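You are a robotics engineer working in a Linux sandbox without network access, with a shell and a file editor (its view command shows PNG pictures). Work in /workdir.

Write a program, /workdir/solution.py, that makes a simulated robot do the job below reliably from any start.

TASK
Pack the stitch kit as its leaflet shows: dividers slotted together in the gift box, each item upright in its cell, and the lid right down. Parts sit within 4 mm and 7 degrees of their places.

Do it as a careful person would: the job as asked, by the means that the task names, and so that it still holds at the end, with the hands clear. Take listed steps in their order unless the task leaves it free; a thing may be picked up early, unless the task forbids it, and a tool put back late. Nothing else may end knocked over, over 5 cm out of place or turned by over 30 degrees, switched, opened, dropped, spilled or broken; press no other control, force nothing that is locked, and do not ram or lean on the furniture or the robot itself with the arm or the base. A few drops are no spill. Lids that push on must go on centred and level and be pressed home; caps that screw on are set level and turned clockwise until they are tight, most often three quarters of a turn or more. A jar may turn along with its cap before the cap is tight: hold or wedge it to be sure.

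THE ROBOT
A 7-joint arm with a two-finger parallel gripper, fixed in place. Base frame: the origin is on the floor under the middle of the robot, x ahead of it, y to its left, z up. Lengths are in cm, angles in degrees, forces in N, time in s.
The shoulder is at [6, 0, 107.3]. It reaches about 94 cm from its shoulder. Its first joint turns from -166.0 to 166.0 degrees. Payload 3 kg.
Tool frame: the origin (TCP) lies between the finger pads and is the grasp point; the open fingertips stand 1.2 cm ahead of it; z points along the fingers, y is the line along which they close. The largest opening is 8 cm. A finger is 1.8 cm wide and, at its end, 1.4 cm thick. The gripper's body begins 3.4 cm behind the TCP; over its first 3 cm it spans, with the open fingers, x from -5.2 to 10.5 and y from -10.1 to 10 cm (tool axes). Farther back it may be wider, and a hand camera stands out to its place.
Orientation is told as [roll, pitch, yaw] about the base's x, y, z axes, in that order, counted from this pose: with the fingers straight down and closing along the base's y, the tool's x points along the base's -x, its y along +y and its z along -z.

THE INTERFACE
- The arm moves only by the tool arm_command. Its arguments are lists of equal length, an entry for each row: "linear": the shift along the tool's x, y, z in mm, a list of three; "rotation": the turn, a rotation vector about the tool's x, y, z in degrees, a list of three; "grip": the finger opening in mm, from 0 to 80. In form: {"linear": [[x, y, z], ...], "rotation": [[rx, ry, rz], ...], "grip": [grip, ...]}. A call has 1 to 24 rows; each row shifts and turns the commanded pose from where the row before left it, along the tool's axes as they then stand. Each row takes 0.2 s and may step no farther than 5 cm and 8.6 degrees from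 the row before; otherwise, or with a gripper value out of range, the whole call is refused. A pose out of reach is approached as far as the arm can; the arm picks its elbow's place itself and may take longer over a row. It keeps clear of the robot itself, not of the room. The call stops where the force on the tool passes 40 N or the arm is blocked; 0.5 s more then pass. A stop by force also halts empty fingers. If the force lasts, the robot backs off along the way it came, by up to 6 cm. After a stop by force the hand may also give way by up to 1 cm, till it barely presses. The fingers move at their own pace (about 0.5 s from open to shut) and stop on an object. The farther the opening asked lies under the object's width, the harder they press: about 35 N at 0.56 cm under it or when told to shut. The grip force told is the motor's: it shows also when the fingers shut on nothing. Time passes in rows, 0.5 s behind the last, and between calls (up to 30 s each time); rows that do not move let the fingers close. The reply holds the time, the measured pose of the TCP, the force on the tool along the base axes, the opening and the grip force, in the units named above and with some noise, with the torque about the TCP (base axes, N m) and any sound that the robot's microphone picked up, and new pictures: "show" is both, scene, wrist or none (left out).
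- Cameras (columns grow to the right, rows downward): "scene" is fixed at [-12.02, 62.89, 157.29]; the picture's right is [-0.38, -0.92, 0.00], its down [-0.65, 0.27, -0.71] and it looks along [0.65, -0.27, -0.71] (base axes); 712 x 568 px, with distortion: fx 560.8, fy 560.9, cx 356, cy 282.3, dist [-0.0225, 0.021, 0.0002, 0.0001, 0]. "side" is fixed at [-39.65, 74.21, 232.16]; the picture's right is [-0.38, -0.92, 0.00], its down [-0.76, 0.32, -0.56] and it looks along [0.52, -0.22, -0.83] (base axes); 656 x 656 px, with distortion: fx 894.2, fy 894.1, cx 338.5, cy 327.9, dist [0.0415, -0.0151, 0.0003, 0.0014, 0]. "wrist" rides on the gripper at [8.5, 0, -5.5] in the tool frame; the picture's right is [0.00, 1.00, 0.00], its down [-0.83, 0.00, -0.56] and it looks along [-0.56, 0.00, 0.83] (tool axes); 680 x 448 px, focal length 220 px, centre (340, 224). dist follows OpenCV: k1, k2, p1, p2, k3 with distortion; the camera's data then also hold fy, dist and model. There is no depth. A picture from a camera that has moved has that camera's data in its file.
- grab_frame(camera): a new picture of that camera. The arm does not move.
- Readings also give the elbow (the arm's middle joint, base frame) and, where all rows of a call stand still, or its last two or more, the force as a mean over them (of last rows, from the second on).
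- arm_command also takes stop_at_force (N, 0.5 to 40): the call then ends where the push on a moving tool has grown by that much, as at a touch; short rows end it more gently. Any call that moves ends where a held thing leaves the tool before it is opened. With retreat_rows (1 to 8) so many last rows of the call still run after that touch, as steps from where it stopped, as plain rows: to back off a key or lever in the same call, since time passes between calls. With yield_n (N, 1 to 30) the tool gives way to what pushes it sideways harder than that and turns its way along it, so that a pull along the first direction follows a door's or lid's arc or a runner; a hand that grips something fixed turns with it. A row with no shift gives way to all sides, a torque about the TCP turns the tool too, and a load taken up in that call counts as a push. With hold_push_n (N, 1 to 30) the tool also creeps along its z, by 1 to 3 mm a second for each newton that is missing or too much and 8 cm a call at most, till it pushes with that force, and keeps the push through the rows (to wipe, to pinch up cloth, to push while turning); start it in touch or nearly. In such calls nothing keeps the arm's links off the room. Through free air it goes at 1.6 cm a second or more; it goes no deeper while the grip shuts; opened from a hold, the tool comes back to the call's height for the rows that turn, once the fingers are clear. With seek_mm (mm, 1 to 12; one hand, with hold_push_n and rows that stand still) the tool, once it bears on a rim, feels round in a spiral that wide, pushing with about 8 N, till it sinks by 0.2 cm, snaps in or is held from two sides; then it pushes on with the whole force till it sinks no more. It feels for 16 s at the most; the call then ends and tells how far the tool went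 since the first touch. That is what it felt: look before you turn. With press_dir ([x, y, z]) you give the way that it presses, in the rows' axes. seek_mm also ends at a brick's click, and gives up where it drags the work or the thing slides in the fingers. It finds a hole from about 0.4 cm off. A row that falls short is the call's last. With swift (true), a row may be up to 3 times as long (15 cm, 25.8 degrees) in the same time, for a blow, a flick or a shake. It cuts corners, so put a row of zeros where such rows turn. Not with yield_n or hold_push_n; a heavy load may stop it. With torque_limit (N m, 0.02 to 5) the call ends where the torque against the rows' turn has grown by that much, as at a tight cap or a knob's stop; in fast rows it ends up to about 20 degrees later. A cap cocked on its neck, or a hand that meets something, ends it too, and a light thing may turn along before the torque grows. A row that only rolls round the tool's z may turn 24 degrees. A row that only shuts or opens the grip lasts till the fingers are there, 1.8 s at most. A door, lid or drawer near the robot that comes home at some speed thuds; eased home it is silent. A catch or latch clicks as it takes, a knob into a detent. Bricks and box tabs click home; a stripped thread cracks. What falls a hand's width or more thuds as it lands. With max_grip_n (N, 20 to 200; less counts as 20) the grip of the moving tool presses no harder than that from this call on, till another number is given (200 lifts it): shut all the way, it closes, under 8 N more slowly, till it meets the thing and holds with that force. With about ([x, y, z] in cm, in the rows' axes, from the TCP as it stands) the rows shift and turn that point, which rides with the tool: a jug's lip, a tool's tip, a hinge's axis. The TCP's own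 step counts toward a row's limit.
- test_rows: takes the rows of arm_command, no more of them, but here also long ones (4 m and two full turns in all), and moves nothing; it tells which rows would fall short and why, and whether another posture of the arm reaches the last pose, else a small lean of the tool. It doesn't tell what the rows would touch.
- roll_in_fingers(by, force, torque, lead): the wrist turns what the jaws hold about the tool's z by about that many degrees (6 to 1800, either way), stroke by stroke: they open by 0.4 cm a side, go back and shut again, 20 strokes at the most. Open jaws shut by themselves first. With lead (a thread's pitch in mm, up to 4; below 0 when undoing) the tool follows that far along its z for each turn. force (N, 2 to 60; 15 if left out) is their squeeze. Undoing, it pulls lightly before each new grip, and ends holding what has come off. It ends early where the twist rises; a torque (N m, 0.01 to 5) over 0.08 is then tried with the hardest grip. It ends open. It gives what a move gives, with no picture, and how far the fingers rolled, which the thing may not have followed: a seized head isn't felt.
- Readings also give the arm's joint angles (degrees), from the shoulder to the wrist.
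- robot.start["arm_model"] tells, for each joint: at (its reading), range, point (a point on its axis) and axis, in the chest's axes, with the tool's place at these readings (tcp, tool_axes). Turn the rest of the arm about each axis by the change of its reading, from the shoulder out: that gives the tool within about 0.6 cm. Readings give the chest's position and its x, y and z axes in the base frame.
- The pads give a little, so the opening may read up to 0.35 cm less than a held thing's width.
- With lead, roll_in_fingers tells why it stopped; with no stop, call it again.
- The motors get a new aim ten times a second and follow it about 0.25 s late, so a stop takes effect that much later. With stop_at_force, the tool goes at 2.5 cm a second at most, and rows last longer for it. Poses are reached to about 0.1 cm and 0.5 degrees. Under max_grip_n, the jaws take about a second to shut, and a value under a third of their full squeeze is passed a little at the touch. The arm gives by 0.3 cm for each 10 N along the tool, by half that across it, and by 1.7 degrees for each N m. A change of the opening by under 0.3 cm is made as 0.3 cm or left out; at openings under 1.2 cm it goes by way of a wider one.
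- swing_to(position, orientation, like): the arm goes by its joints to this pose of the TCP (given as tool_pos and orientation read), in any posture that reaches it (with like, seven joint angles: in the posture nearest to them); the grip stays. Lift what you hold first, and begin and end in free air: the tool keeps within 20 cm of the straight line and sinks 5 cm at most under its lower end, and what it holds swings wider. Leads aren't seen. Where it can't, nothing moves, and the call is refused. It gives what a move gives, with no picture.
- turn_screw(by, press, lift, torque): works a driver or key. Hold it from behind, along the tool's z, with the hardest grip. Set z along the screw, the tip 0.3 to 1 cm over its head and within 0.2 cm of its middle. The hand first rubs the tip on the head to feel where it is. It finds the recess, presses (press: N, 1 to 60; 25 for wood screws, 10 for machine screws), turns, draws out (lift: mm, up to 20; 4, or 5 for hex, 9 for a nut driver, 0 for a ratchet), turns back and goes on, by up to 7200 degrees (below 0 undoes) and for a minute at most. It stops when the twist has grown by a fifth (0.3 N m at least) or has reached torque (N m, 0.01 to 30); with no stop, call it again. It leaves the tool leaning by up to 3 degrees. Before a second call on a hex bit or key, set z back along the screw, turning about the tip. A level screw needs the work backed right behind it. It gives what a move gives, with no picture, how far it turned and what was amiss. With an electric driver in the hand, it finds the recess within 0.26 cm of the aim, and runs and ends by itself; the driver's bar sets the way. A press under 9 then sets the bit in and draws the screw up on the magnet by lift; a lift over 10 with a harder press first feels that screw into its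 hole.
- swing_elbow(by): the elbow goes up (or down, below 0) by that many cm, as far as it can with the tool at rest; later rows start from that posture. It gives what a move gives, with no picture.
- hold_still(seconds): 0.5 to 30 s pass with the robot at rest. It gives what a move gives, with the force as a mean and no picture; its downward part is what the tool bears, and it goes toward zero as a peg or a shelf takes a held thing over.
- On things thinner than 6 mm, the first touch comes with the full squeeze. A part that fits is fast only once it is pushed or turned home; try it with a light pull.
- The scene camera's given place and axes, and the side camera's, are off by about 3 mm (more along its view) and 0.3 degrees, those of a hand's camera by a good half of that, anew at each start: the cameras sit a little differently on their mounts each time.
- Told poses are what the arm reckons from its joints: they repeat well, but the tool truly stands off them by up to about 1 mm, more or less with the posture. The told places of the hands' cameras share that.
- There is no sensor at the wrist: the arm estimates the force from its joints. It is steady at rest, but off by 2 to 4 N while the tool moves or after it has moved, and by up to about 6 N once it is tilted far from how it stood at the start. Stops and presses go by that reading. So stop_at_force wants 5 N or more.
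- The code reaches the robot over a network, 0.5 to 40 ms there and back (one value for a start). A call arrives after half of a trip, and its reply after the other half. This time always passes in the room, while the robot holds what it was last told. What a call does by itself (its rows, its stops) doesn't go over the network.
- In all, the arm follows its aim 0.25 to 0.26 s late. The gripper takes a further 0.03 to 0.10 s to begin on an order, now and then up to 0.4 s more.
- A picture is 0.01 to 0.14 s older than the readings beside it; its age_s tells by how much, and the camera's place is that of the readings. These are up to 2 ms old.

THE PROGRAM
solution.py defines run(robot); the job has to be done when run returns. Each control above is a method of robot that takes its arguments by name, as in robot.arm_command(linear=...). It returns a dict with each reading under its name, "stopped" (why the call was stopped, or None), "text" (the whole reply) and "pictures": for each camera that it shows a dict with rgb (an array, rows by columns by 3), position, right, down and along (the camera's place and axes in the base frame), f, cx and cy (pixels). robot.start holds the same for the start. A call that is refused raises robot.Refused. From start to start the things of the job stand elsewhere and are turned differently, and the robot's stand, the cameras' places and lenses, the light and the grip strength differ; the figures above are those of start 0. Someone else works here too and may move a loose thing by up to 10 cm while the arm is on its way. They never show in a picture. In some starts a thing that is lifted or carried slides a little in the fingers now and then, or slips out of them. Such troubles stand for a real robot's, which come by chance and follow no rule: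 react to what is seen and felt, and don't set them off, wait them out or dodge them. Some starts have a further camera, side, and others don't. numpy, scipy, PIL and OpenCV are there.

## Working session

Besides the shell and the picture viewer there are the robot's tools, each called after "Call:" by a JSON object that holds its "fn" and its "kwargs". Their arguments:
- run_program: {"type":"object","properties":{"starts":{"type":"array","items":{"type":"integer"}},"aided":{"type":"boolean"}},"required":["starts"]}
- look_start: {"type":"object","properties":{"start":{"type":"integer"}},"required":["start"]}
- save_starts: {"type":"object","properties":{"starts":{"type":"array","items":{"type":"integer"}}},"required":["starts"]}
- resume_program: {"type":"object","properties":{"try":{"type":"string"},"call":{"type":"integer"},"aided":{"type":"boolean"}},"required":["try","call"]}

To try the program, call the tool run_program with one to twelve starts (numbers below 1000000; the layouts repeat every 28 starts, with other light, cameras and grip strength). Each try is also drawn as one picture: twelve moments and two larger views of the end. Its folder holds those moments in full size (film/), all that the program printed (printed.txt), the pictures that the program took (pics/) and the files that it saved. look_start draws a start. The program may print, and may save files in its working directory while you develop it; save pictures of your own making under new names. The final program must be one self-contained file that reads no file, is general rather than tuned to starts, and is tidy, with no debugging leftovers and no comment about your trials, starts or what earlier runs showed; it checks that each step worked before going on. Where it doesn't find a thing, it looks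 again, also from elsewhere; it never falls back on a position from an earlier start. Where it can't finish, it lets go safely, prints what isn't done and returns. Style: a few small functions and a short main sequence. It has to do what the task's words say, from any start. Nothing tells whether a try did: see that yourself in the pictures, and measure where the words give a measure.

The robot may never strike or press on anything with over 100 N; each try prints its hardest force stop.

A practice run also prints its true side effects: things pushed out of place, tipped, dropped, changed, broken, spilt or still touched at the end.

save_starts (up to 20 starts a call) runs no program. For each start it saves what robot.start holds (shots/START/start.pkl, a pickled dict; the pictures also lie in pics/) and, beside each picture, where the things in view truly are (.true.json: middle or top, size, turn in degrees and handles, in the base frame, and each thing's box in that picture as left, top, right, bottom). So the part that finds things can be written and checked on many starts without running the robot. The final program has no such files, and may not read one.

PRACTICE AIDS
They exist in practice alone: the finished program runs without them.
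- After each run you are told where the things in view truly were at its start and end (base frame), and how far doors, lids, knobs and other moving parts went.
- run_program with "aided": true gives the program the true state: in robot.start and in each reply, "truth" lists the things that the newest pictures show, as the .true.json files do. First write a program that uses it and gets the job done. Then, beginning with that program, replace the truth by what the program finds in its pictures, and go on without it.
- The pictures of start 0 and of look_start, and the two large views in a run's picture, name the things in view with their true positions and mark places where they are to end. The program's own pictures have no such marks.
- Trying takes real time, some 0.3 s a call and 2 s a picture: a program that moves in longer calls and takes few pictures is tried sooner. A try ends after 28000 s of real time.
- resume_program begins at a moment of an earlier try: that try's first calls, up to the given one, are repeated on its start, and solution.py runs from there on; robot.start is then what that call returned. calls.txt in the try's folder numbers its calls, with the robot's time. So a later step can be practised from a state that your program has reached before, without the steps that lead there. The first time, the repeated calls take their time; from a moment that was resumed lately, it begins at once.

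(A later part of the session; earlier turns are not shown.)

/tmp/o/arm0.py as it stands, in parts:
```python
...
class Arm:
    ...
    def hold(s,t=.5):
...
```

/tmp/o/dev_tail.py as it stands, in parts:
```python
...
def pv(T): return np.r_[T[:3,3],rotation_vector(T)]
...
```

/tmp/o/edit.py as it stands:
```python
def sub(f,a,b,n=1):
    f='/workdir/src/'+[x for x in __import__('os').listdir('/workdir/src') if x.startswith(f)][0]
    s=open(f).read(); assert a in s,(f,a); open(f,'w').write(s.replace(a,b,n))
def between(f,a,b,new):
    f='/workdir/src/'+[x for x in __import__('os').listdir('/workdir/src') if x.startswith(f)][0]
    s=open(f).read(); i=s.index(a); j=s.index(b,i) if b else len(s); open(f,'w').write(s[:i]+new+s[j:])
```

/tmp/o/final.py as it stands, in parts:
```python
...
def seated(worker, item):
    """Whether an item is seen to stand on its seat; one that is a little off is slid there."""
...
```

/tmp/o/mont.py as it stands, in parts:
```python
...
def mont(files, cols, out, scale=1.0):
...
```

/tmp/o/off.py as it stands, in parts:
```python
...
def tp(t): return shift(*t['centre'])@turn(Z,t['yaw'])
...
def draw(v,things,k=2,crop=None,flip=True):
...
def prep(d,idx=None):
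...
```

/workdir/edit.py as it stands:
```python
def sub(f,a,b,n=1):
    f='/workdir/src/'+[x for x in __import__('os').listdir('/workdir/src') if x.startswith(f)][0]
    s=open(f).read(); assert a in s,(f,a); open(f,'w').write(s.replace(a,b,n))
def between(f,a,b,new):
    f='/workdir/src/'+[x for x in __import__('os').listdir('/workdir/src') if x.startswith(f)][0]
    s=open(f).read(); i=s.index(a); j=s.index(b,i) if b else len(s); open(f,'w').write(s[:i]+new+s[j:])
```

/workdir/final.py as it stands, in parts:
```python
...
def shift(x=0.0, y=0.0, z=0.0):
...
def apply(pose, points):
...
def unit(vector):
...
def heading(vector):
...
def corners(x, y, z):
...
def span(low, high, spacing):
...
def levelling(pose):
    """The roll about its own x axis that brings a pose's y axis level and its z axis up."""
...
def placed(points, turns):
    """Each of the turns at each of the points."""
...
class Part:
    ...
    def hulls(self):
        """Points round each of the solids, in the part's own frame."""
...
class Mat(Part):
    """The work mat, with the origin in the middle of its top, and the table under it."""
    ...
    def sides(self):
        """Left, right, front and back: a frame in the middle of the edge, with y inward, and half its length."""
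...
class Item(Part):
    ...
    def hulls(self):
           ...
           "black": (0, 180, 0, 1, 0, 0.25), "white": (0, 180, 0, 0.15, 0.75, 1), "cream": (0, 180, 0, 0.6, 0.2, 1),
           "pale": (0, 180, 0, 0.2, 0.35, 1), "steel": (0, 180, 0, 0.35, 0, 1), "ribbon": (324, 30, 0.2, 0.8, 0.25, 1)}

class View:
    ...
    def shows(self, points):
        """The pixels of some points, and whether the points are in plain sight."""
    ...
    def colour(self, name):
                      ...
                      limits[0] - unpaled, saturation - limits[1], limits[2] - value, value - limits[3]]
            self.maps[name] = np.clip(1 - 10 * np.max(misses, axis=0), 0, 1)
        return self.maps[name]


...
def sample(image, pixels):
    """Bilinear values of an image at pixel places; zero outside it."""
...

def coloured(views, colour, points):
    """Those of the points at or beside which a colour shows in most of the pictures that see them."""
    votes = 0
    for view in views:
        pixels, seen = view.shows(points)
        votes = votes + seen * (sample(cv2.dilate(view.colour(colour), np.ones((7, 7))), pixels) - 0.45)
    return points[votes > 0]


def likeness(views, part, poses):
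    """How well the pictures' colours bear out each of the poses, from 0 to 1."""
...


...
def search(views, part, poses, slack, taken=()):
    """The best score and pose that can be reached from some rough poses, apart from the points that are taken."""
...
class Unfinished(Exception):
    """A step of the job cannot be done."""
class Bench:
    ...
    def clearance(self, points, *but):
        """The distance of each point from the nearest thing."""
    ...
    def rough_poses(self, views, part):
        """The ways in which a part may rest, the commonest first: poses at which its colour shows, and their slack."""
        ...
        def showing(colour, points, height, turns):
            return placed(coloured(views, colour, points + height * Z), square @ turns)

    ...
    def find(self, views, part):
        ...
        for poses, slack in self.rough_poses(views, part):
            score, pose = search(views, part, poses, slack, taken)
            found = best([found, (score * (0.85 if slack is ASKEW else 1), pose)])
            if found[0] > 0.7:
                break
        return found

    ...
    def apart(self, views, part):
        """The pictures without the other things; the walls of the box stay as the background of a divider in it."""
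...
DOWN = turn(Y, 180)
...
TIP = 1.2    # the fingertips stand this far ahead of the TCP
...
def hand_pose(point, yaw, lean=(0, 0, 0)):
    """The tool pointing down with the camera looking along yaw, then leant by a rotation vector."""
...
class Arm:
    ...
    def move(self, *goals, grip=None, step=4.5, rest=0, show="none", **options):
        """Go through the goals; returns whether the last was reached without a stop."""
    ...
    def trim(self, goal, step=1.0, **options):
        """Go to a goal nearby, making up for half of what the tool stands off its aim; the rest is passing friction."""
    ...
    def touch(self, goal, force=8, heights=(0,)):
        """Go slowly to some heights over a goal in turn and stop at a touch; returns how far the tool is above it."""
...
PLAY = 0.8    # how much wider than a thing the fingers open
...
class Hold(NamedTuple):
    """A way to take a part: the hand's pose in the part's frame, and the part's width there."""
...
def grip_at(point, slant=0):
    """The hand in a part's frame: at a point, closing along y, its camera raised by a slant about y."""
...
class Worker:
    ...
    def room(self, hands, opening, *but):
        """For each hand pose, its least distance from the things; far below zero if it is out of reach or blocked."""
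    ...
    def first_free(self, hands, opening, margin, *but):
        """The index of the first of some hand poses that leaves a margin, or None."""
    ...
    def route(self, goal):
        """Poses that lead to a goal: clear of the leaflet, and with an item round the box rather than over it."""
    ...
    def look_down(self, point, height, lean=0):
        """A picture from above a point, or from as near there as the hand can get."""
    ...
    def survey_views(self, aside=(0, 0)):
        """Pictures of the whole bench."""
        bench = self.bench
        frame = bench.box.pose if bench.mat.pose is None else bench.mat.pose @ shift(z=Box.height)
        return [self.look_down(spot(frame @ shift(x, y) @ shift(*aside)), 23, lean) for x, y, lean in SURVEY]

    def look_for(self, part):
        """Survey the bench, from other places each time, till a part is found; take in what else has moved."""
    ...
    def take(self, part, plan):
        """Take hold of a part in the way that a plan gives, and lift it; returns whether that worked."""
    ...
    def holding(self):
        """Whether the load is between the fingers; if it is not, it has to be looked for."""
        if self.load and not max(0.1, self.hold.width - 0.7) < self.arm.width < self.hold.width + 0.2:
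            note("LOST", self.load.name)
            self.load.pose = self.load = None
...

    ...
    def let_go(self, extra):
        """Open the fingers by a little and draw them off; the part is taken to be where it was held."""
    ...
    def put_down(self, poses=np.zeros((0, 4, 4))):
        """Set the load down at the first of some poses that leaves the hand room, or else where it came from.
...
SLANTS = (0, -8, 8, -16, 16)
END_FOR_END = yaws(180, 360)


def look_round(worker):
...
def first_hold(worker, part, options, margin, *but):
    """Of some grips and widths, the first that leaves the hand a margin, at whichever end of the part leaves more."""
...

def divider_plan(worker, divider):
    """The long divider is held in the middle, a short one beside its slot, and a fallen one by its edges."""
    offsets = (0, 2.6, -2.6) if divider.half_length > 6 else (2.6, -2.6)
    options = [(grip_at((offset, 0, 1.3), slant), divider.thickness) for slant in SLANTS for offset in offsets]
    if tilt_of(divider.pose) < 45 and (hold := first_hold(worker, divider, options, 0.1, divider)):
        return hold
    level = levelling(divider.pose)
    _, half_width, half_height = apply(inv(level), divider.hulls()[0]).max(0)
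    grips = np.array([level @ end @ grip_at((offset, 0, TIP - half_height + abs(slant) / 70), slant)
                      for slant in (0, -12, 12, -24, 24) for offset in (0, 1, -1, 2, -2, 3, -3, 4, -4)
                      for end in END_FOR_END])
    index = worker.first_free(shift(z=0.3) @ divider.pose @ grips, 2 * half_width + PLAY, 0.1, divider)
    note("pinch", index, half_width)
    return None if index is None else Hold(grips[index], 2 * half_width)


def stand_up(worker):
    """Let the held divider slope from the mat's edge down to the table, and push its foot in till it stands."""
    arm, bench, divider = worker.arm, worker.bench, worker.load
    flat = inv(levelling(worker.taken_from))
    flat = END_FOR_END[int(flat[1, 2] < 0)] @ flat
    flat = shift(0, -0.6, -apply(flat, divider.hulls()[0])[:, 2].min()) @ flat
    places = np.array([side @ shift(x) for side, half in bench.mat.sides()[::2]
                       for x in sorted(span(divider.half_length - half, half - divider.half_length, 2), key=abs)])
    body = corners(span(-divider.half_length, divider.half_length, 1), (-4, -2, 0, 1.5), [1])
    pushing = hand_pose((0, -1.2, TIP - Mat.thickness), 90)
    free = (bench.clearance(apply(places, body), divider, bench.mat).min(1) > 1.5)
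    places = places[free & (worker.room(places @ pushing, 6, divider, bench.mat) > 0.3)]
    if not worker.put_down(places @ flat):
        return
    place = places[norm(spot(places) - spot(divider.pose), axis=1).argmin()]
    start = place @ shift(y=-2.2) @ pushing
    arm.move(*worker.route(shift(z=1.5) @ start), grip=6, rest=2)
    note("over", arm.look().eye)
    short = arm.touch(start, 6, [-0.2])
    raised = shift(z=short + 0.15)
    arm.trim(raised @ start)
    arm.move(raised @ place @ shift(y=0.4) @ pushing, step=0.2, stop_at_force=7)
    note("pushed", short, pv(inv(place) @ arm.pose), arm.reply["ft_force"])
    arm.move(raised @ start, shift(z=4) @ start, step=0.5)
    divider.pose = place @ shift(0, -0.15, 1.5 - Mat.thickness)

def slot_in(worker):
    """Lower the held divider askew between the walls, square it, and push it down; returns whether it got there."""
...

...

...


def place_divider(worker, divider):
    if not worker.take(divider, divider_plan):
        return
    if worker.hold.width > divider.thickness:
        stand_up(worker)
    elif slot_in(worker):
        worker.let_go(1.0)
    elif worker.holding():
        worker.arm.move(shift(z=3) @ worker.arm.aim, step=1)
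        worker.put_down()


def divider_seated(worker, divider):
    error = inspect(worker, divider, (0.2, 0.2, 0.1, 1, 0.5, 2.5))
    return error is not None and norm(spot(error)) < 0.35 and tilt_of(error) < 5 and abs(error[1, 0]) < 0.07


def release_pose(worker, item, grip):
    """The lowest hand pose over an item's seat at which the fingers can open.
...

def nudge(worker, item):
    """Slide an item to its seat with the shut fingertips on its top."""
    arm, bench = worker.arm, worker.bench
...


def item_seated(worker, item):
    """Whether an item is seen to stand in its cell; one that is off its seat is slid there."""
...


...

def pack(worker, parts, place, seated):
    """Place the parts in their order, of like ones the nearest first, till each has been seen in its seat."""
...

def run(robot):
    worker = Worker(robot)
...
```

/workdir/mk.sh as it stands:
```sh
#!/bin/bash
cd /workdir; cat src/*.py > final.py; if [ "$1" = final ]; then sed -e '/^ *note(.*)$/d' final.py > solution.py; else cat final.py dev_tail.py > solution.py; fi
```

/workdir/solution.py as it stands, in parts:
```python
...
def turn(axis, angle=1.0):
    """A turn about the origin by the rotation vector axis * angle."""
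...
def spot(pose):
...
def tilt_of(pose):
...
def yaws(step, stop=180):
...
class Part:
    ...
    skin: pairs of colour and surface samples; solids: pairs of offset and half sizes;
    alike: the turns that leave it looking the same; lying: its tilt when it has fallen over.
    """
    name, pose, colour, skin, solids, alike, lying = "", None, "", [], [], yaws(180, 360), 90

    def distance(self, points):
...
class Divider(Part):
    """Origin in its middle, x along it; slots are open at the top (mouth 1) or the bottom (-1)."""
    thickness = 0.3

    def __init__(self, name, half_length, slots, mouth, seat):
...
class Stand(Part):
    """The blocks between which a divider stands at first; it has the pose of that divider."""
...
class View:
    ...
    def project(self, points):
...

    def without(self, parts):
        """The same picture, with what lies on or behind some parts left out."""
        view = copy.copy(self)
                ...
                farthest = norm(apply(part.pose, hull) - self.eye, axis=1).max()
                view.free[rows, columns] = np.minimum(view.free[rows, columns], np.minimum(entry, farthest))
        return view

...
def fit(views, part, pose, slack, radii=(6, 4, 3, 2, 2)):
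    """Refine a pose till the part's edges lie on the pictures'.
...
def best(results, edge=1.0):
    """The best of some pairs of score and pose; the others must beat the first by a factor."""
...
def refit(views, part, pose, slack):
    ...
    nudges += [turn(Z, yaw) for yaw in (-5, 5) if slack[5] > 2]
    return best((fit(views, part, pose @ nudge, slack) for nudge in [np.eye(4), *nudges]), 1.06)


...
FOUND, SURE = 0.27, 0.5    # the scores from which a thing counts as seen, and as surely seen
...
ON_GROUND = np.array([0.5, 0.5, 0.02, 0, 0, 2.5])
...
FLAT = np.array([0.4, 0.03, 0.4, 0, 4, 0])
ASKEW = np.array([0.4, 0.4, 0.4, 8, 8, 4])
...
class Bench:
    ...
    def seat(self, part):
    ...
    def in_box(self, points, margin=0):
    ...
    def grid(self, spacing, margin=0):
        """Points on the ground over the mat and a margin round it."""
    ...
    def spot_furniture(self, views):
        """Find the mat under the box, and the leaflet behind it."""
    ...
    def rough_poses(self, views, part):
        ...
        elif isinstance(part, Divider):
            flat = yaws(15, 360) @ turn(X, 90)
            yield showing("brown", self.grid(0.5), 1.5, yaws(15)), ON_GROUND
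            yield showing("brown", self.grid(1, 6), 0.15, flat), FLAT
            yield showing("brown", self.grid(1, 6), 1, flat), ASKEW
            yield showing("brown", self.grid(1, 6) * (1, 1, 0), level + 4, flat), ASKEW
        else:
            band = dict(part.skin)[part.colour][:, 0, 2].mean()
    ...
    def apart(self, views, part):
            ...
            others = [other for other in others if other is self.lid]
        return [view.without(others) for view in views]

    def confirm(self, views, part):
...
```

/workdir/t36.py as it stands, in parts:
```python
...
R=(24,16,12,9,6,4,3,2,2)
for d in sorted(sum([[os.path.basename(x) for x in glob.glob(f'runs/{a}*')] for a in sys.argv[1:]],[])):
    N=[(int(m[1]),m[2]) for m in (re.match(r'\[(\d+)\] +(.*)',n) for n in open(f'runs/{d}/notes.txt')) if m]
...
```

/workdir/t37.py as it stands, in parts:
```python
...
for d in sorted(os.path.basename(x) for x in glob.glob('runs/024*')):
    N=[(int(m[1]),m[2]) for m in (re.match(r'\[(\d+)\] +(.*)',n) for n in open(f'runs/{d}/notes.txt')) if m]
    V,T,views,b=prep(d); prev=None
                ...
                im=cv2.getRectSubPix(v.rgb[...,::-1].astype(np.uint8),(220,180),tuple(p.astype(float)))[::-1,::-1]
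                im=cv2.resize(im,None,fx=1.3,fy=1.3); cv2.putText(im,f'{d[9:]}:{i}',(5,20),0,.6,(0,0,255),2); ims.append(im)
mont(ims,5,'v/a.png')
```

View /workdir/v/a.png

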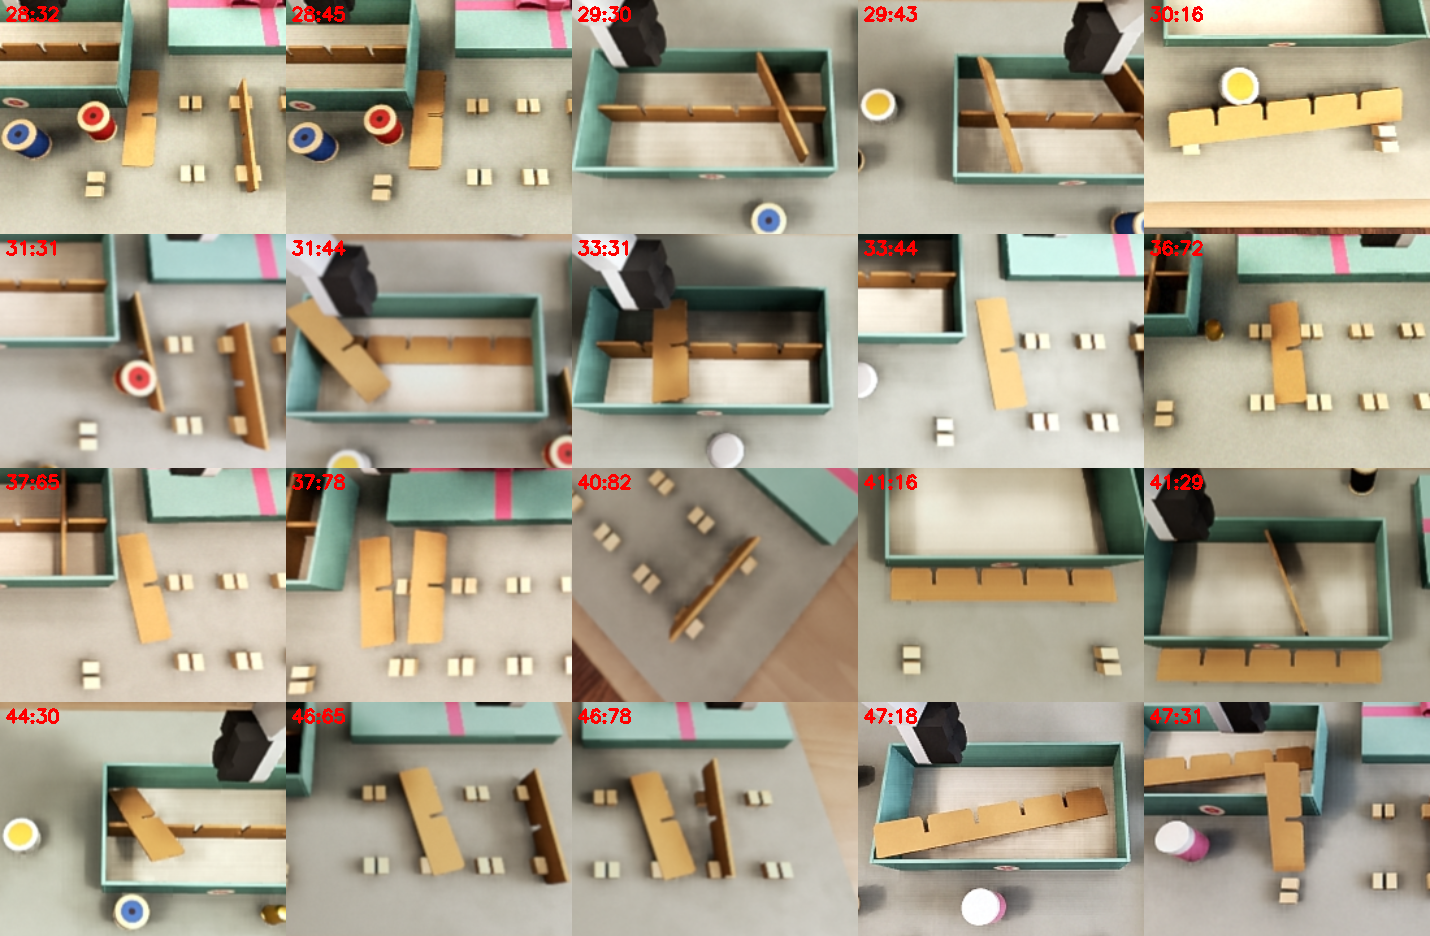

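```bash
cd /workdir && export OMP_NUM_THREADS=1 OPENBLAS_NUM_THREADS=1; cat > /tmp/e.py <<'E'
import sys; sys.path.insert(0,'/workdir')
from edit import *
sub('40','''            flat = yaws(15, 360) @ turn(X, 90)
            yield showing("brown", self.grid(0.5), 1.5, yaws(15)), ON_GROUND
            yield showing("brown", self.grid(1, 6), 0.15, flat), FLAT
            yield showing("brown", self.grid(1, 6), 1, flat), ASKEW
            yield showing("brown", self.grid(1, 6) * (1, 1, 0), level + 4, flat), ASKEW
''','''            yield showing("brown", self.grid(0.5), 1.5, yaws(15)), ON_GROUND
            yield showing("brown", self.grid(1, 6), 0.15, yaws(15) @ turn(X, 90)), FLAT
            turns = np.vstack([yaws(15) @ turn(Y, pitch) @ turn(X, roll) for pitch in (-22, 0, 22) for roll in (-45, 0, 45, 90)])
            yield showing("brown", np.vstack([self.grid(1.2, 4) + height * Z for height in range(6)]), 0.5, turns), ASKEW
''')
sub('20','''    alike: the turns that leave it looking the same; lying: its tilt when it has fallen over.
    """
    name, pose, colour, skin, solids, alike, lying = "", None, "", [], [], yaws(180, 360), 90
''','''    alike and similar: the turns that leave it looking the same, and almost so; lying: its tilt when it has fallen over.
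    """
    name, pose, colour, skin, solids, alike, similar, lying = "", None, "", [], [], yaws(180, 360), [], 90
''')
sub('20','''    thickness = 0.3
''','''    thickness, similar = 0.3, [turn(X, 180)]
''')
sub('30','''    return best((fit(views, part, pose @ nudge, slack) for nudge in [np.eye(4), *nudges]), 1.06)
''','''    score, pose = best((fit(views, part, pose @ nudge, slack) for nudge in [np.eye(4), *nudges]), 1.06)
    return best([(score, pose), *(fit(views, part, pose @ flip, slack) for flip in part.similar if slack[4] > 2)])
''')
sub('30','''    def without(self, parts):
        """The same picture, with what lies on or behind some parts left out."""''','''    def without(self, parts, hidden=()):
        """The same picture, with what lies on or behind some parts left out, and all where the hidden ones show."""''')
sub('30','''                view.free[rows, columns] = np.minimum(view.free[rows, columns], np.minimum(entry, farthest))
''','''                free = 0 if part in hidden else np.minimum(entry, farthest)
                view.free[rows, columns] = np.minimum(view.free[rows, columns], free)
''')
sub('40','''        return [view.without(others) for view in views]
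''','''        like = [other for other in others if type(other) is type(part) is Divider and part.pose is None]
        return [view.without(others, like) for view in views]
''')
E
python /tmp/e.py; ./mk.sh; cat > t38.py <<'E'
from off import *
import sys,glob,os,re,pickle,time
import solution as S
ims=[]
for d in sorted(sum([[os.path.basename(x) for x in glob.glob(f'runs/{a}*')] for a in sys.argv[2:]],[])):
    N=[(int(m[1]),m[2]) for m in (re.match(r'\[(\d+)\] +(.*)',n) for n in open(f'runs/{d}/notes.txt')) if m]
    V,T,views,b=prep(d)
    f=f'/tmp/b_{d}.pkl'
    if os.path.exists(f): P,st=pickle.load(open(f,'rb'))
    else:
        b.spot_furniture(views); b.survey(views,b.dividers); st=[x.pose for x in b.dividers]; b.stands=[Stand(x) for x in b.dividers if x.pose is not None]; b.survey(views,b.parts)
        P=[x.pose for x in [b.mat,b.leaflet,*b.parts]]; pickle.dump((P,st),open(f,'wb'))
    for x,p in zip([b.mat,b.leaflet,*b.parts],P): x.pose=p
    b.stands=[Stand(x) for x in b.dividers]
    order=[b.dividers[0]]+sorted(b.dividers[1:],key=lambda x:norm(spot(x.pose-b.box.pose)))
    for i,t in N:
        if t.startswith('inspect'):
            x=order.pop(0); b.packed.append(x); x.pose=b.seat(x)
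            dv=[y for y in V[i].truth if x.name in y['name'] and b.in_box(np.array(y['centre'])) and all(norm(spot(z.pose)-y['centre'])>1 for z in b.packed[1:-1])]
            if x is not b.dividers[0] and dv: x.pose=tp(dv[0])
        if t.startswith('SAMPLE') or t.startswith('LOST') and d<'024':
            x=order.pop(0); x.pose=None
            ks=[k for k in V if k>i][:6]; vs=[V[k] for k in ks]; t0=time.time()
            b.follow(vs,b.box)
            if len(b.packed)==1: b.packed.clear()
            log=[]; S.note=lambda *a:log.append(a)
            b.survey(vs,[y for y in b.dividers if y not in b.packed]); S.note=lambda *a:None
            tt=[y for v in vs for y in v.truth]
            for y in b.dividers:
                if y.pose is None: print(d,i,y.name,'NOT FOUND'); continue
                z=min([z for z in tt if y.name in z['name']],key=lambda z:norm(spot(y.pose)-z['centre'])); e=norm(spot(y.pose)-z['centre'])
                bad=e>.5 or abs(tilt_of(y.pose)-z['tilt'])>12
                if y is x or bad: print(d,i,y.name,'err %.2f tilt %.0f/%d'%(e,tilt_of(y.pose),z['tilt']),[round(a[2],2) for a in log if a[0]=='found'],'%.0fs'%(time.time()-t0),'BAD' if bad else '',flush=True)
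            if x.pose is not None:
                c=spot(x.pose); v=min(vs,key=lambda v:abs(norm((v.eye-c)[:2])-10)); p=v.project(c)
                im=draw(v,[(x,x.pose)],2,flip=False); im=cv2.getRectSubPix(im,(300,250),tuple(2*p.astype(float)))[::-1,::-1].copy(); cv2.putText(im,f'{d[9:]}:{i}',(5,20),0,.6,(0,0,255),2); ims.append(im)
            if d<'024': break
mont(ims,5,f'v/{sys.argv[1]}.png')
E
(python t38.py a 022_start7 023 024_start2 024_start30 024_start31 024_start33 > /tmp/a.txt 2>&1 &  python t38.py b 024_start36 024_start37 024_start4 > /tmp/b.txt 2>&1; wait); cat /tmp/a.txt /tmp/b.txt
```

```text
Still running in the background as job /tmp/bash_jobs.1000/74c2683052e8 (pid 7279).
```

```bash
cd /workdir; cat /tmp/a.txt /tmp/b.txt; ls /tmp/bash_jobs.1000/74c2683052e8; pgrep -af t38
```

```text
022_start7 64 short divider err 0.14 tilt 0/0 [np.float64(0.63), np.float64(0.7)] 30s 
023_start1 30 short divider err 0.23 tilt 0/0 [np.float64(0.73)] 19s 
023_start3 31 short divider err 19.38 tilt 134/42 [np.float64(0.31)] 23s BAD
024_start28 32 short divider err 0.22 tilt 90/90 [np.float64(0.81)] 11s 
024_start28 45 short divider NOT FOUND
024_start29 30 short divider err 0.17 tilt 7/7 [np.float64(0.5), np.float64(0.52)] 57s 
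024_start29 43 short divider err 0.14 tilt 29/28 [np.float64(0.56), np.float64(0.49)] 52s 
024_start30 16 long divider err 0.13 tilt 70/70 [np.float64(0.53)] 28s 
024_start30 29 short divider err 0.18 tilt 0/0 [np.float64(0.77)] 8s 
024_start31 31 short divider err 0.18 tilt 0/0 [np.float64(0.51)] 11s 
024_start31 44 short divider err 0.20 tilt 67/69 [np.float64(0.57), np.float64(0.6)] 26s 
024_start36 72 short divider err 1.46 tilt 0/8 [np.float64(0.73)] 15s BAD
024_start36 72 short divider err 0.18 tilt 104/110 [np.float64(0.73)] 15s 
024_start37 65 short divider err 0.17 tilt 90/90 [np.float64(0.8)] 6s 
024_start37 78 short divider err 0.10 tilt 64/63 [np.float64(0.64)] 14s 
024_start40 82 short divider err 0.06 tilt 1/0 [np.float64(0.67)] 17s 
024_start41 16 long divider err 0.10 tilt 90/90 [np.float64(0.79)] 14s 
024_start41 29 short divider err 0.11 tilt 0/0 [np.float64(0.54)] 15s 
024_start44 30 short divider err 0.11 tilt 79/80 [np.float64(0.56)] 12s 
024_start44 43 short divider err 0.10 tilt 0/0 [np.float64(0.8)] 11s 
024_start46 65 short divider NOT FOUND
024_start46 78 short divider err 0.28 tilt 91/90 [np.float64(0.65), np.float64(0.55)] 41s 
024_start47 18 long divider err 0.09 tilt 80/87 [np.float64(0.52)] 27s 
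024_start47 31 short divider err 0.12 tilt 90/90 [np.float64(0.61)] 15s 
pid
stderr
stdout
waiter
```

```bash
cd /workdir && sleep 45; ps -o pid,etime,time,rss,stat -p 7288; tail -3 /tmp/a.txt; free -m
```

```text
  PID     ELAPSED     TIME   RSS STAT
024_start31 44 short divider err 0.20 tilt 67/69 [np.float64(0.57), np.float64(0.6)] 26s 
024_start33 31 short divider err 0.19 tilt 91/88 [np.float64(0.44), np.float64(0.52)] 59s 
024_start33 44 short divider err 0.19 tilt 90/90 [np.float64(0.5), np.float64(0.77)] 27s 
               total        used        free      shared  buff/cache   available
Mem:            3984         331        3681          13         190        3653
Swap:              0           0           0
```

View /workdir/v/b.png

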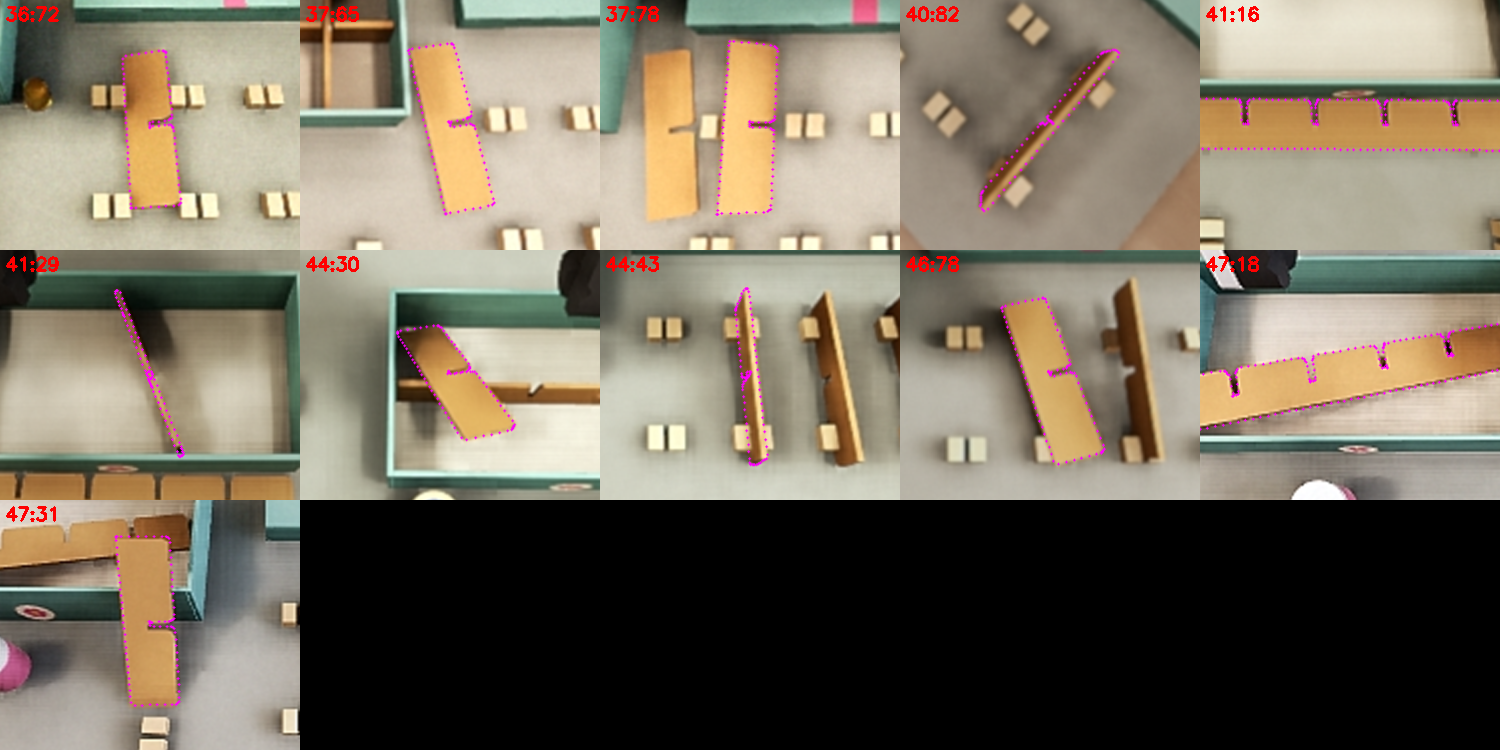

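```bash
cd /workdir && export OMP_NUM_THREADS=1 OPENBLAS_NUM_THREADS=1; cat > t39.py <<'E'
from off import *
import pickle,time
ims=[]
for d,i,c in (('023_start3',31,(58.9,35,78)),('024_start46',65,(63.1,9.6,76.0)),('024_start30',16,(51.3,30,76.1))):
    V,T,views,b=prep(d); P,st=pickle.load(open(f'/tmp/b_{d}.pkl','rb'))
    for x,p in zip([b.mat,b.leaflet,*b.parts],P): x.pose=p
    b.stands=[Stand(x) for x in b.dividers]
    vs=[V[k] for k in V if k>i][:6]; c=np.array(c,float)
    for v in vs[2:]:
        p=v.project(c+(.7,.7,0)); q=tuple(p.round().astype(int)[::-1])
        if 0<p[0]<680 and 0<p[1]<448: print(d,v.rgb[q],[round(float(h[q]),2) for h in v.hsv],v.colour('brown')[q])
    v=vs[4]; ims.append(cv2.cvtColor(np.uint8(255*v.colour('brown')*(v.free>0)),cv2.COLOR_GRAY2BGR)[::-1,::-1]); ims.append(v.rgb[::-1,::-1,::-1].astype(np.uint8))
    x=min(b.dividers,key=lambda x:norm(spot(x.pose)-c)); x.pose=None
    va=b.apart(vs,x)
    for poses,sl in b.rough_poses(va,x):
        t=time.time(); s,p=search(va,x,poses,sl); print(len(poses),round(s,2),None if p is None else spot(p)-c,round(time.time()-t,1))
mont(ims,2,'v/a.png')
E
python t39.py
```

```text
023_start3 [52. 73. 54.] [166.65, 0.32, 0.42] 0.0
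023_start3 [250. 237. 184.] [84.03, 0.05, 1.0] 0.0
023_start3 [234. 215. 156.] [73.53, 0.15, 0.95] 0.0
023_start3 [255. 243. 181.] [61.72, 0.06, 1.0] 0.0
6084 0.43 [-9.72 14.2  -1.24] 1.7
1932 0.13 [-1.33  6.96 -2.48] 0.7
104256 0.36 [11.8  14.81 -3.19] 11.7
024_start46 [217. 185. 130.] [40.22, 0.29, 0.85] 0.0
024_start46 [214. 179. 117.] [40.74, 0.35, 0.84] 0.20102656
024_start46 [213. 176. 110.] [40.92, 0.39, 0.84] 0.54541534
024_start46 [219. 179. 110.] [40.38, 0.4, 0.86] 0.8267302
9360 0.5 [-8.27 20.83  0.99] 2.1
3384 0.1 [-9.9  20.83 -0.56] 0.8
147456 0.51 [-8.29 20.82  1.02] 13.1
024_start30 [255. 222. 131.] [45.64, 0.35, 1.0] 0.5454273
024_start30 [248. 201. 116.] [38.54, 0.41, 0.97] 1.0
024_start30 [255. 207. 112.] [40.63, 0.44, 1.0] 1.0
024_start30 [234. 174.  89.] [34.67, 0.52, 0.92] 1.0
7404 0.24 [0.74 0.75 0.31] 2.2
2148 0.36 [ 0.07 -0.01 -0.93] 1.4
110736 0.62 [ 0.09 -0.07  0.06] 15.9
```

View /workdir/v/a.png

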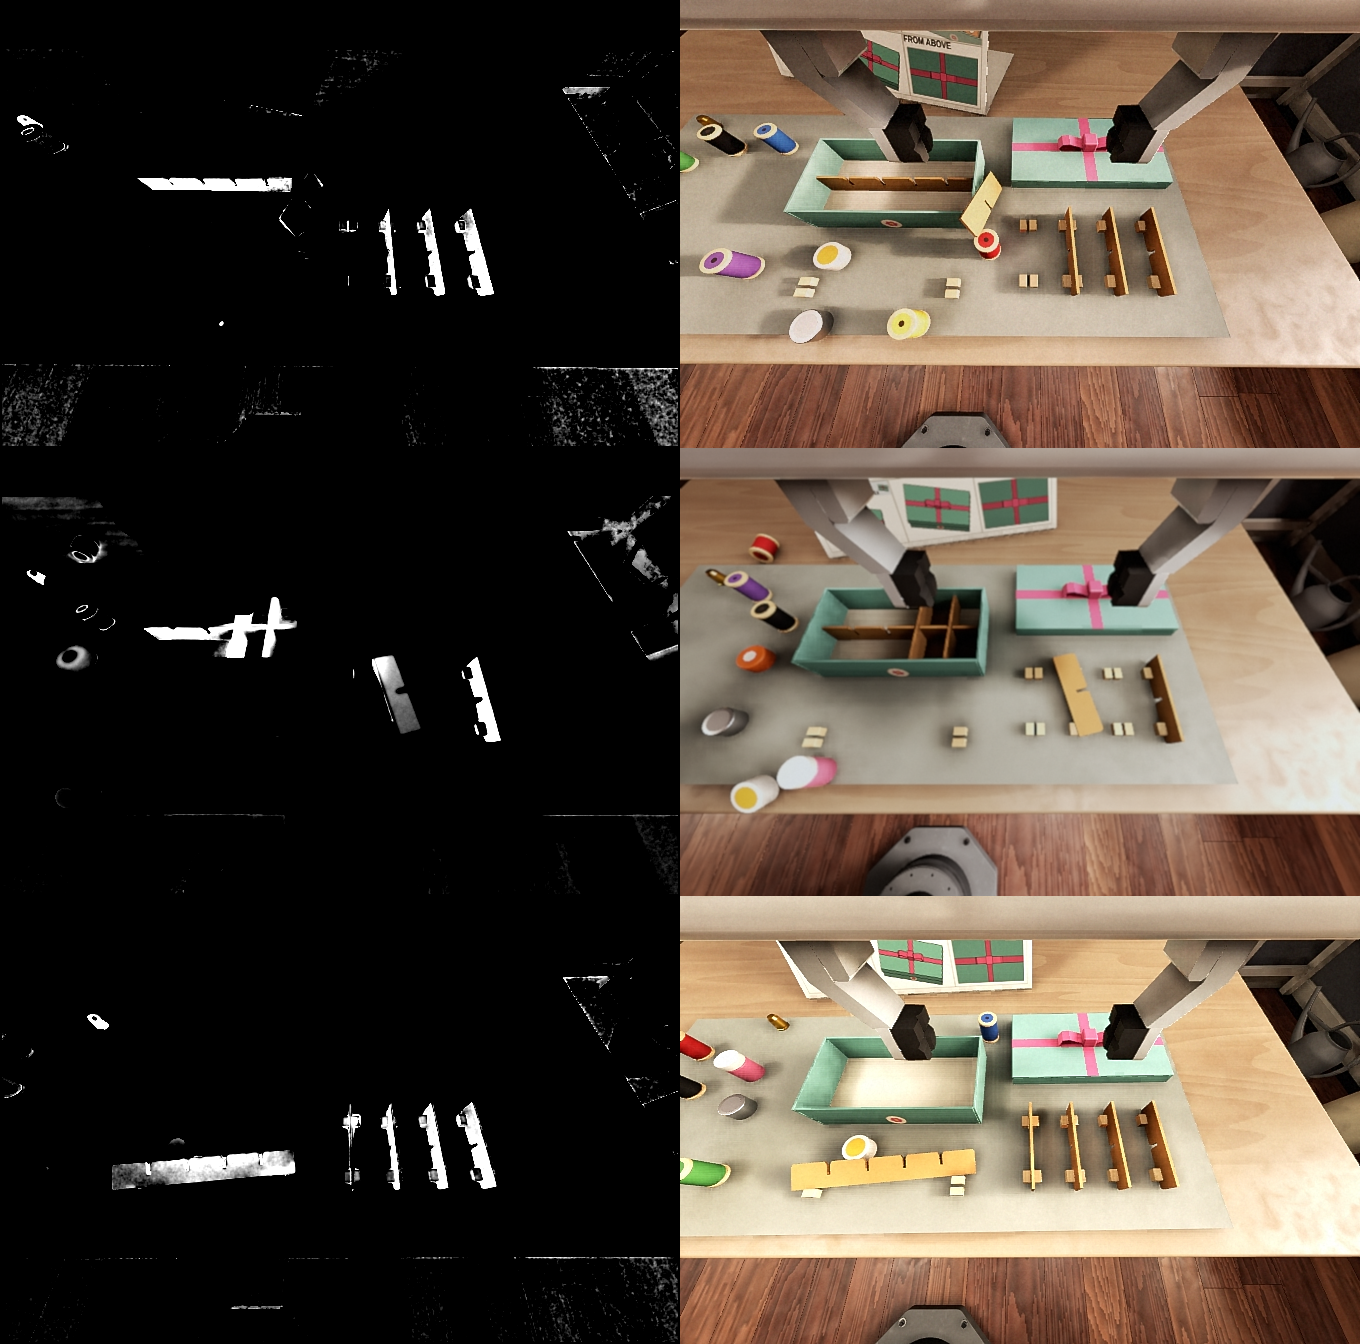

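```bash
cd /workdir && export OMP_NUM_THREADS=1 OPENBLAS_NUM_THREADS=1; cat > /tmp/e.py <<'E'
import sys; sys.path.insert(0,'/workdir')
from edit import *
sub('30','''"ribbon": (324, 30, 0.2, 0.8, 0.25, 1)}''','''"ribbon": (324, 30, 0.2, 0.8, 0.25, 1),
           "lit brown": (44, 7, 0.32, 1, 0.72, 1)}''')
sub('30','''            self.maps[name] = np.clip(1 - 10 * np.max(misses, axis=0), 0, 1)
''','''            self.maps[name] = np.clip(1 - 10 * np.max(misses, axis=0), self.colour("lit brown") if name == "brown" else 0, 1)
''')
between('30','def coloured','def likeness','''def coloured(views, colour, points):
    """Those of the points at or beside which a colour shows in most of the pictures that see them, the surest first."""
    votes = 0
    for view in views:
        pixels, seen = view.shows(points)
        votes = votes + seen * (sample(cv2.dilate(view.colour(colour), np.ones((7, 7))), pixels) - 0.45)
    return points[np.argsort(-votes)[:(votes > 0).sum()]]


''')
sub('40','''            return placed(coloured(views, colour, points + height * Z), square @ turns)''',
'''            return placed(coloured(views, colour, points + height * Z)[:40000 // len(turns)], square @ turns)''')
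sub('40','''            score, pose = search(views, part, poses, slack, taken)
            found = best([found, (score * (0.85 if slack is ASKEW else 1), pose)])
            if found[0] > 0.7:
                break
''','''            odds = 0.85 if slack is ASKEW else 1
            if found[0] > 0.7 * odds:
                break
            score, pose = search(views, part, poses, slack, taken)
            found = best([found, (odds * score, pose)])
''')
sub('60','''        bench = self.bench
        for aside in ((4, -3), (-5, -6), (0, 4)):''','''        bench = self.bench
        if len(bench.packed) == 1:    # alone, the long divider is easily knocked over
            bench.packed.clear()
        for aside in ((4, -3), (-5, -6), (0, 4)):''')
sub('60','''        if self.load and not max(0.1, self.hold.width - 0.7) < self.arm.width < self.hold.width + 0.2:
''','''        least = 0.1 if isinstance(self.load, Divider) else self.load and self.hold.width - 0.7
        if self.load and not least < self.arm.width < self.hold.width + 0.2:
''')
between('70','def divider_plan','def slot_in','''def divider_plan(worker, divider):
    """The long divider is held in the middle, a short one beside its slot; failing that, it is pinched as it lies."""
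    offsets = (0, 2.6, -2.6) if divider.half_length > 6 else (2.6, -2.6)
    options = [(grip_at((offset, 0, 1.3), slant), divider.thickness) for slant in SLANTS for offset in offsets]
    if tilt_of(divider.pose) < 45 and (hold := first_hold(worker, divider, options, 0.1, divider)):
        return hold
    level = levelling(divider.pose)
    _, half_width, half_height = apply(inv(level), divider.hulls()[0]).max(0)
    tips = -half_height if half_height < 1 else half_height - 1.6
    grips = np.array([level @ end @ grip_at((offset, 0, tips + TIP + abs(slant) / 70), slant)
                      for slant in (0, -12, 12, -24, 24) for offset in (0, 1, -1, 2, -2, 3, -3, 4, -4)
                      for end in END_FOR_END])
    index = worker.first_free(shift(z=0.3) @ divider.pose @ grips, 2 * half_width + 0.1 + PLAY, 0.1, divider)
    note("pinch", index, half_width)
    return None if index is None else Hold(grips[index], 2 * half_width + 0.1)


def slide(worker, part, point, way):
    """Slide a part along, with the shut fingertips pressed on a point of its top."""
    arm = worker.arm
    hands = shift(*point + TIP * Z) @ turn(Z, heading(worker.bench.box.pose[:3, 1])) @ yaws(90, 360) @ DOWN
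    rooms = np.minimum(*(worker.room(shift(*offset) @ hands, 0, part) for offset in (0 * way, way)))
    hand = hands[np.argmax(np.minimum(rooms, 0.4))]
    arm.move(*worker.route(shift(z=3) @ hand), grip=0, rest=2)
    if arm.touch(shift(z=-0.3) @ hand, 6) < 0.6:
        arm.move(rest=3, hold_push_n=7)
        arm.trim(shift(*way + 0.1 * unit(way)) @ arm.pose, 0.15, hold_push_n=7)
        note("slid", way, arm.reply["ft_force"], arm.reply["tool_pos"])
    arm.trim(shift(z=4) @ arm.pose)


def draw_clear(worker, divider):
    """Slide a fallen divider that lies too close to something to where the fingers can get at it."""
    bench, pose = worker.bench, divider.pose
    body = apply(pose, corners(span(-divider.half_length, divider.half_length, 0.5), [0], span(-1.5, 1.5, 0.5)))
    for length, yaw in itertools.product((2, 3.5, 5), (90, -90, 0, 180, 45, -45, 135, -135)):
        way = length * turn(Z, heading(pose[:3, 0]) + yaw)[:3, 0]
        divider.pose = shift(*way) @ pose
        swept = body + np.linspace(0.3 * way, way, 6)[:, None] + 0.2 * Z
        if bench.clearance(swept, divider).min() > 0 and divider_plan(worker, divider):
            slide(worker, divider, spot(pose) + 0.15 * Z, way)
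            return
    divider.pose = None


def set_aside(worker):
    """Put the held divider down by the mat's edge; returns the frame of that edge, or None.

    Held by its edges, it comes to slope down from the mat, top inward. Held by its faces, it is stood on the mat,
    or left to topple if it is upside down.
    """
    bench, divider = worker.bench, worker.load
    rest = inv(levelling(worker.taken_from))
    rest = END_FOR_END[int(rest[1, 2] < 0)] @ rest
    if worker.arm.width > 1:
        rest = shift(0, -0.6, -apply(rest, divider.hulls()[0])[:, 2].min()) @ rest
    else:
        rest = shift(0, 1.5, 1.5) @ turn(X, -15 * (rest[2, 2] < 0)) @ rest
    edges = np.array([side @ shift(x) for side, half in bench.mat.sides()[::2]
                      for x in sorted(span(divider.half_length - half, half - divider.half_length, 2), key=abs)])
    body = corners(span(-divider.half_length, divider.half_length, 1), span(-4, 2, 2), [1])
    edges = edges[bench.clearance(apply(edges, body), divider, bench.mat).min(1) > 1.3]
    edges = edges[worker.room(edges @ PUSHING, 6, bench.mat) > 0.3]
    if worker.put_down(edges @ rest):
        return edges[norm(spot(edges - divider.pose), axis=1).argmin()]
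    return None


def stand_up(worker, divider, edge):
    """If a divider slopes down from the mat's edge, push its foot in till it stands against that edge."""
    arm, bench = worker.arm, worker.bench
    divider.pose = edge @ shift(0, -0.6, -0.1) @ turn(X, -66)
    if not bench.follow([worker.look_down(spot(divider.pose), 14)], divider):
        return
    slope = inv(edge) @ divider.pose
    note("slope", pv(slope), tilt_of(slope))
    if slope[1, 2] < 0.5 or slope[2, 2] < 0.25:
        return
    edge = edge @ shift(slope[0, 3])
    start = edge @ shift(y=slope[1, 3] - 1.7) @ PUSHING
    arm.move(*worker.route(shift(z=1.5) @ start), grip=6, rest=2)
    raised = shift(z=arm.touch(start, 6, [-0.2]) + 0.15)
    arm.trim(raised @ start)
    arm.move(raised @ edge @ shift(y=-0.1) @ PUSHING, step=0.2, stop_at_force=7)
    note("pushed", raised[2, 3], pv(inv(edge) @ arm.pose), arm.reply["ft_force"])
    arm.move(raised @ start, shift(z=4) @ start, step=0.5)
    divider.pose = edge @ shift(0, -0.15, 1.5 - Mat.thickness)


''')
sub('70','''END_FOR_END = yaws(180, 360)
''','''END_FOR_END = yaws(180, 360)
PUSHING = hand_pose((0, -0.9, TIP - Mat.thickness), 90)    # the fingertips on the table, with their sides at the mat's edge
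''')
between('70','def place_divider','def divider_seated','''def place_divider(worker, divider):
    arm, bench = worker.arm, worker.bench
    if not divider_plan(worker, divider):
        if bench.follow([worker.look_down(spot(divider.pose), 14)], divider) and not divider_plan(worker, divider):
            draw_clear(worker, divider)
            return
    if not worker.take(divider, divider_plan):
        return
    if worker.hold.width == divider.thickness and (bench.packed or divider is bench.dividers[0]) and slot_in(worker):
        worker.let_go(1.0)
    elif worker.holding():
        arm.move(shift(z=4) @ arm.aim, step=1)
        by_edges, edge = arm.width > 1, set_aside(worker)
        if by_edges and edge is not None:
            stand_up(worker, divider, edge)


''')
between('70','def nudge','def item_seated','')
sub('70','''        nudge(worker, item)
''','''        way = spot(worker.bench.seat(item) - item.pose) * (1, 1, 0)
        slide(worker, item, spot(item.pose) - 0.5 * way + item.half_height * Z, way)
''')
between('70','def pack(','def run(','''def next_part(bench, parts):
    """The topmost that lies loose in the box; else the first in the order, and of like ones the nearest."""
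    loose = [part for part in parts if part.pose is not None and bench.in_box(spot(part.pose), 1)]
    if loose:
        return max(loose, key=lambda part: part.pose[2, 3])
    return min((part for part in parts if part.name == parts[0].name),
               key=lambda part: 0 if part.pose is None else norm(spot(part.pose - bench.box.pose)))


def pack(worker, parts, place, seated):
    """Place some parts, till each has been seen in its seat."""
    bench, tries = worker.bench, []
    while left := [part for part in parts if part not in bench.packed]:
        part = next_part(bench, left)
        tries.append(part)
        if tries.count(part) > 14:
            raise Unfinished(f"the {part.name} does not go in")
        if part.pose is None:
            worker.look_for(part)
        elif norm(spot(part.pose - bench.seat(part))[:2]) < 1.8 and seated(worker, part):
            bench.packed.append(part)
        elif part.pose is not None:
            place(worker, part)


''')
E
python /tmp/e.py; ./mk.sh; timeout 500 python t38.py a 023_start3 024_start46 024_start30 024_start33 > /tmp/a.txt 2>&1 & timeout 500 python t38.py b 024_start29 024_start41 024_start47 > /tmp/b.txt 2>&1; wait; cat /tmp/a.txt /tmp/b.txt | sed 's/np.float64//g'
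```

```text
023_start3 31 short divider err 20.02 tilt 134/42 [(0.3)] 25s BAD
024_start30 16 long divider err 0.13 tilt 70/70 [(0.59)] 24s 
024_start30 29 short divider err 0.18 tilt 0/0 [(0.76)] 11s 
024_start33 31 short divider err 0.19 tilt 91/88 [(0.44), (0.52)] 59s 
024_start33 44 short divider err 0.19 tilt 90/90 [(0.5), (0.8)] 28s 
024_start46 65 short divider err 0.26 tilt 88/90 [(0.68)] 12s 
024_start46 78 short divider err 0.23 tilt 9/9 [(0.65)] 13s 
024_start29 30 short divider err 0.17 tilt 7/7 [(0.5), (0.52)] 48s 
024_start29 43 short divider err 0.14 tilt 29/28 [(0.56), (0.49)] 51s 
024_start41 16 long divider err 0.11 tilt 90/90 [(0.8)] 14s 
024_start41 29 short divider err 0.12 tilt 0/0 [(0.54)] 17s 
024_start47 18 long divider err 0.11 tilt 78/87 [(0.51)] 23s 
024_start47 31 short divider err 0.11 tilt 89/90 [(0.55)] 15s 
```

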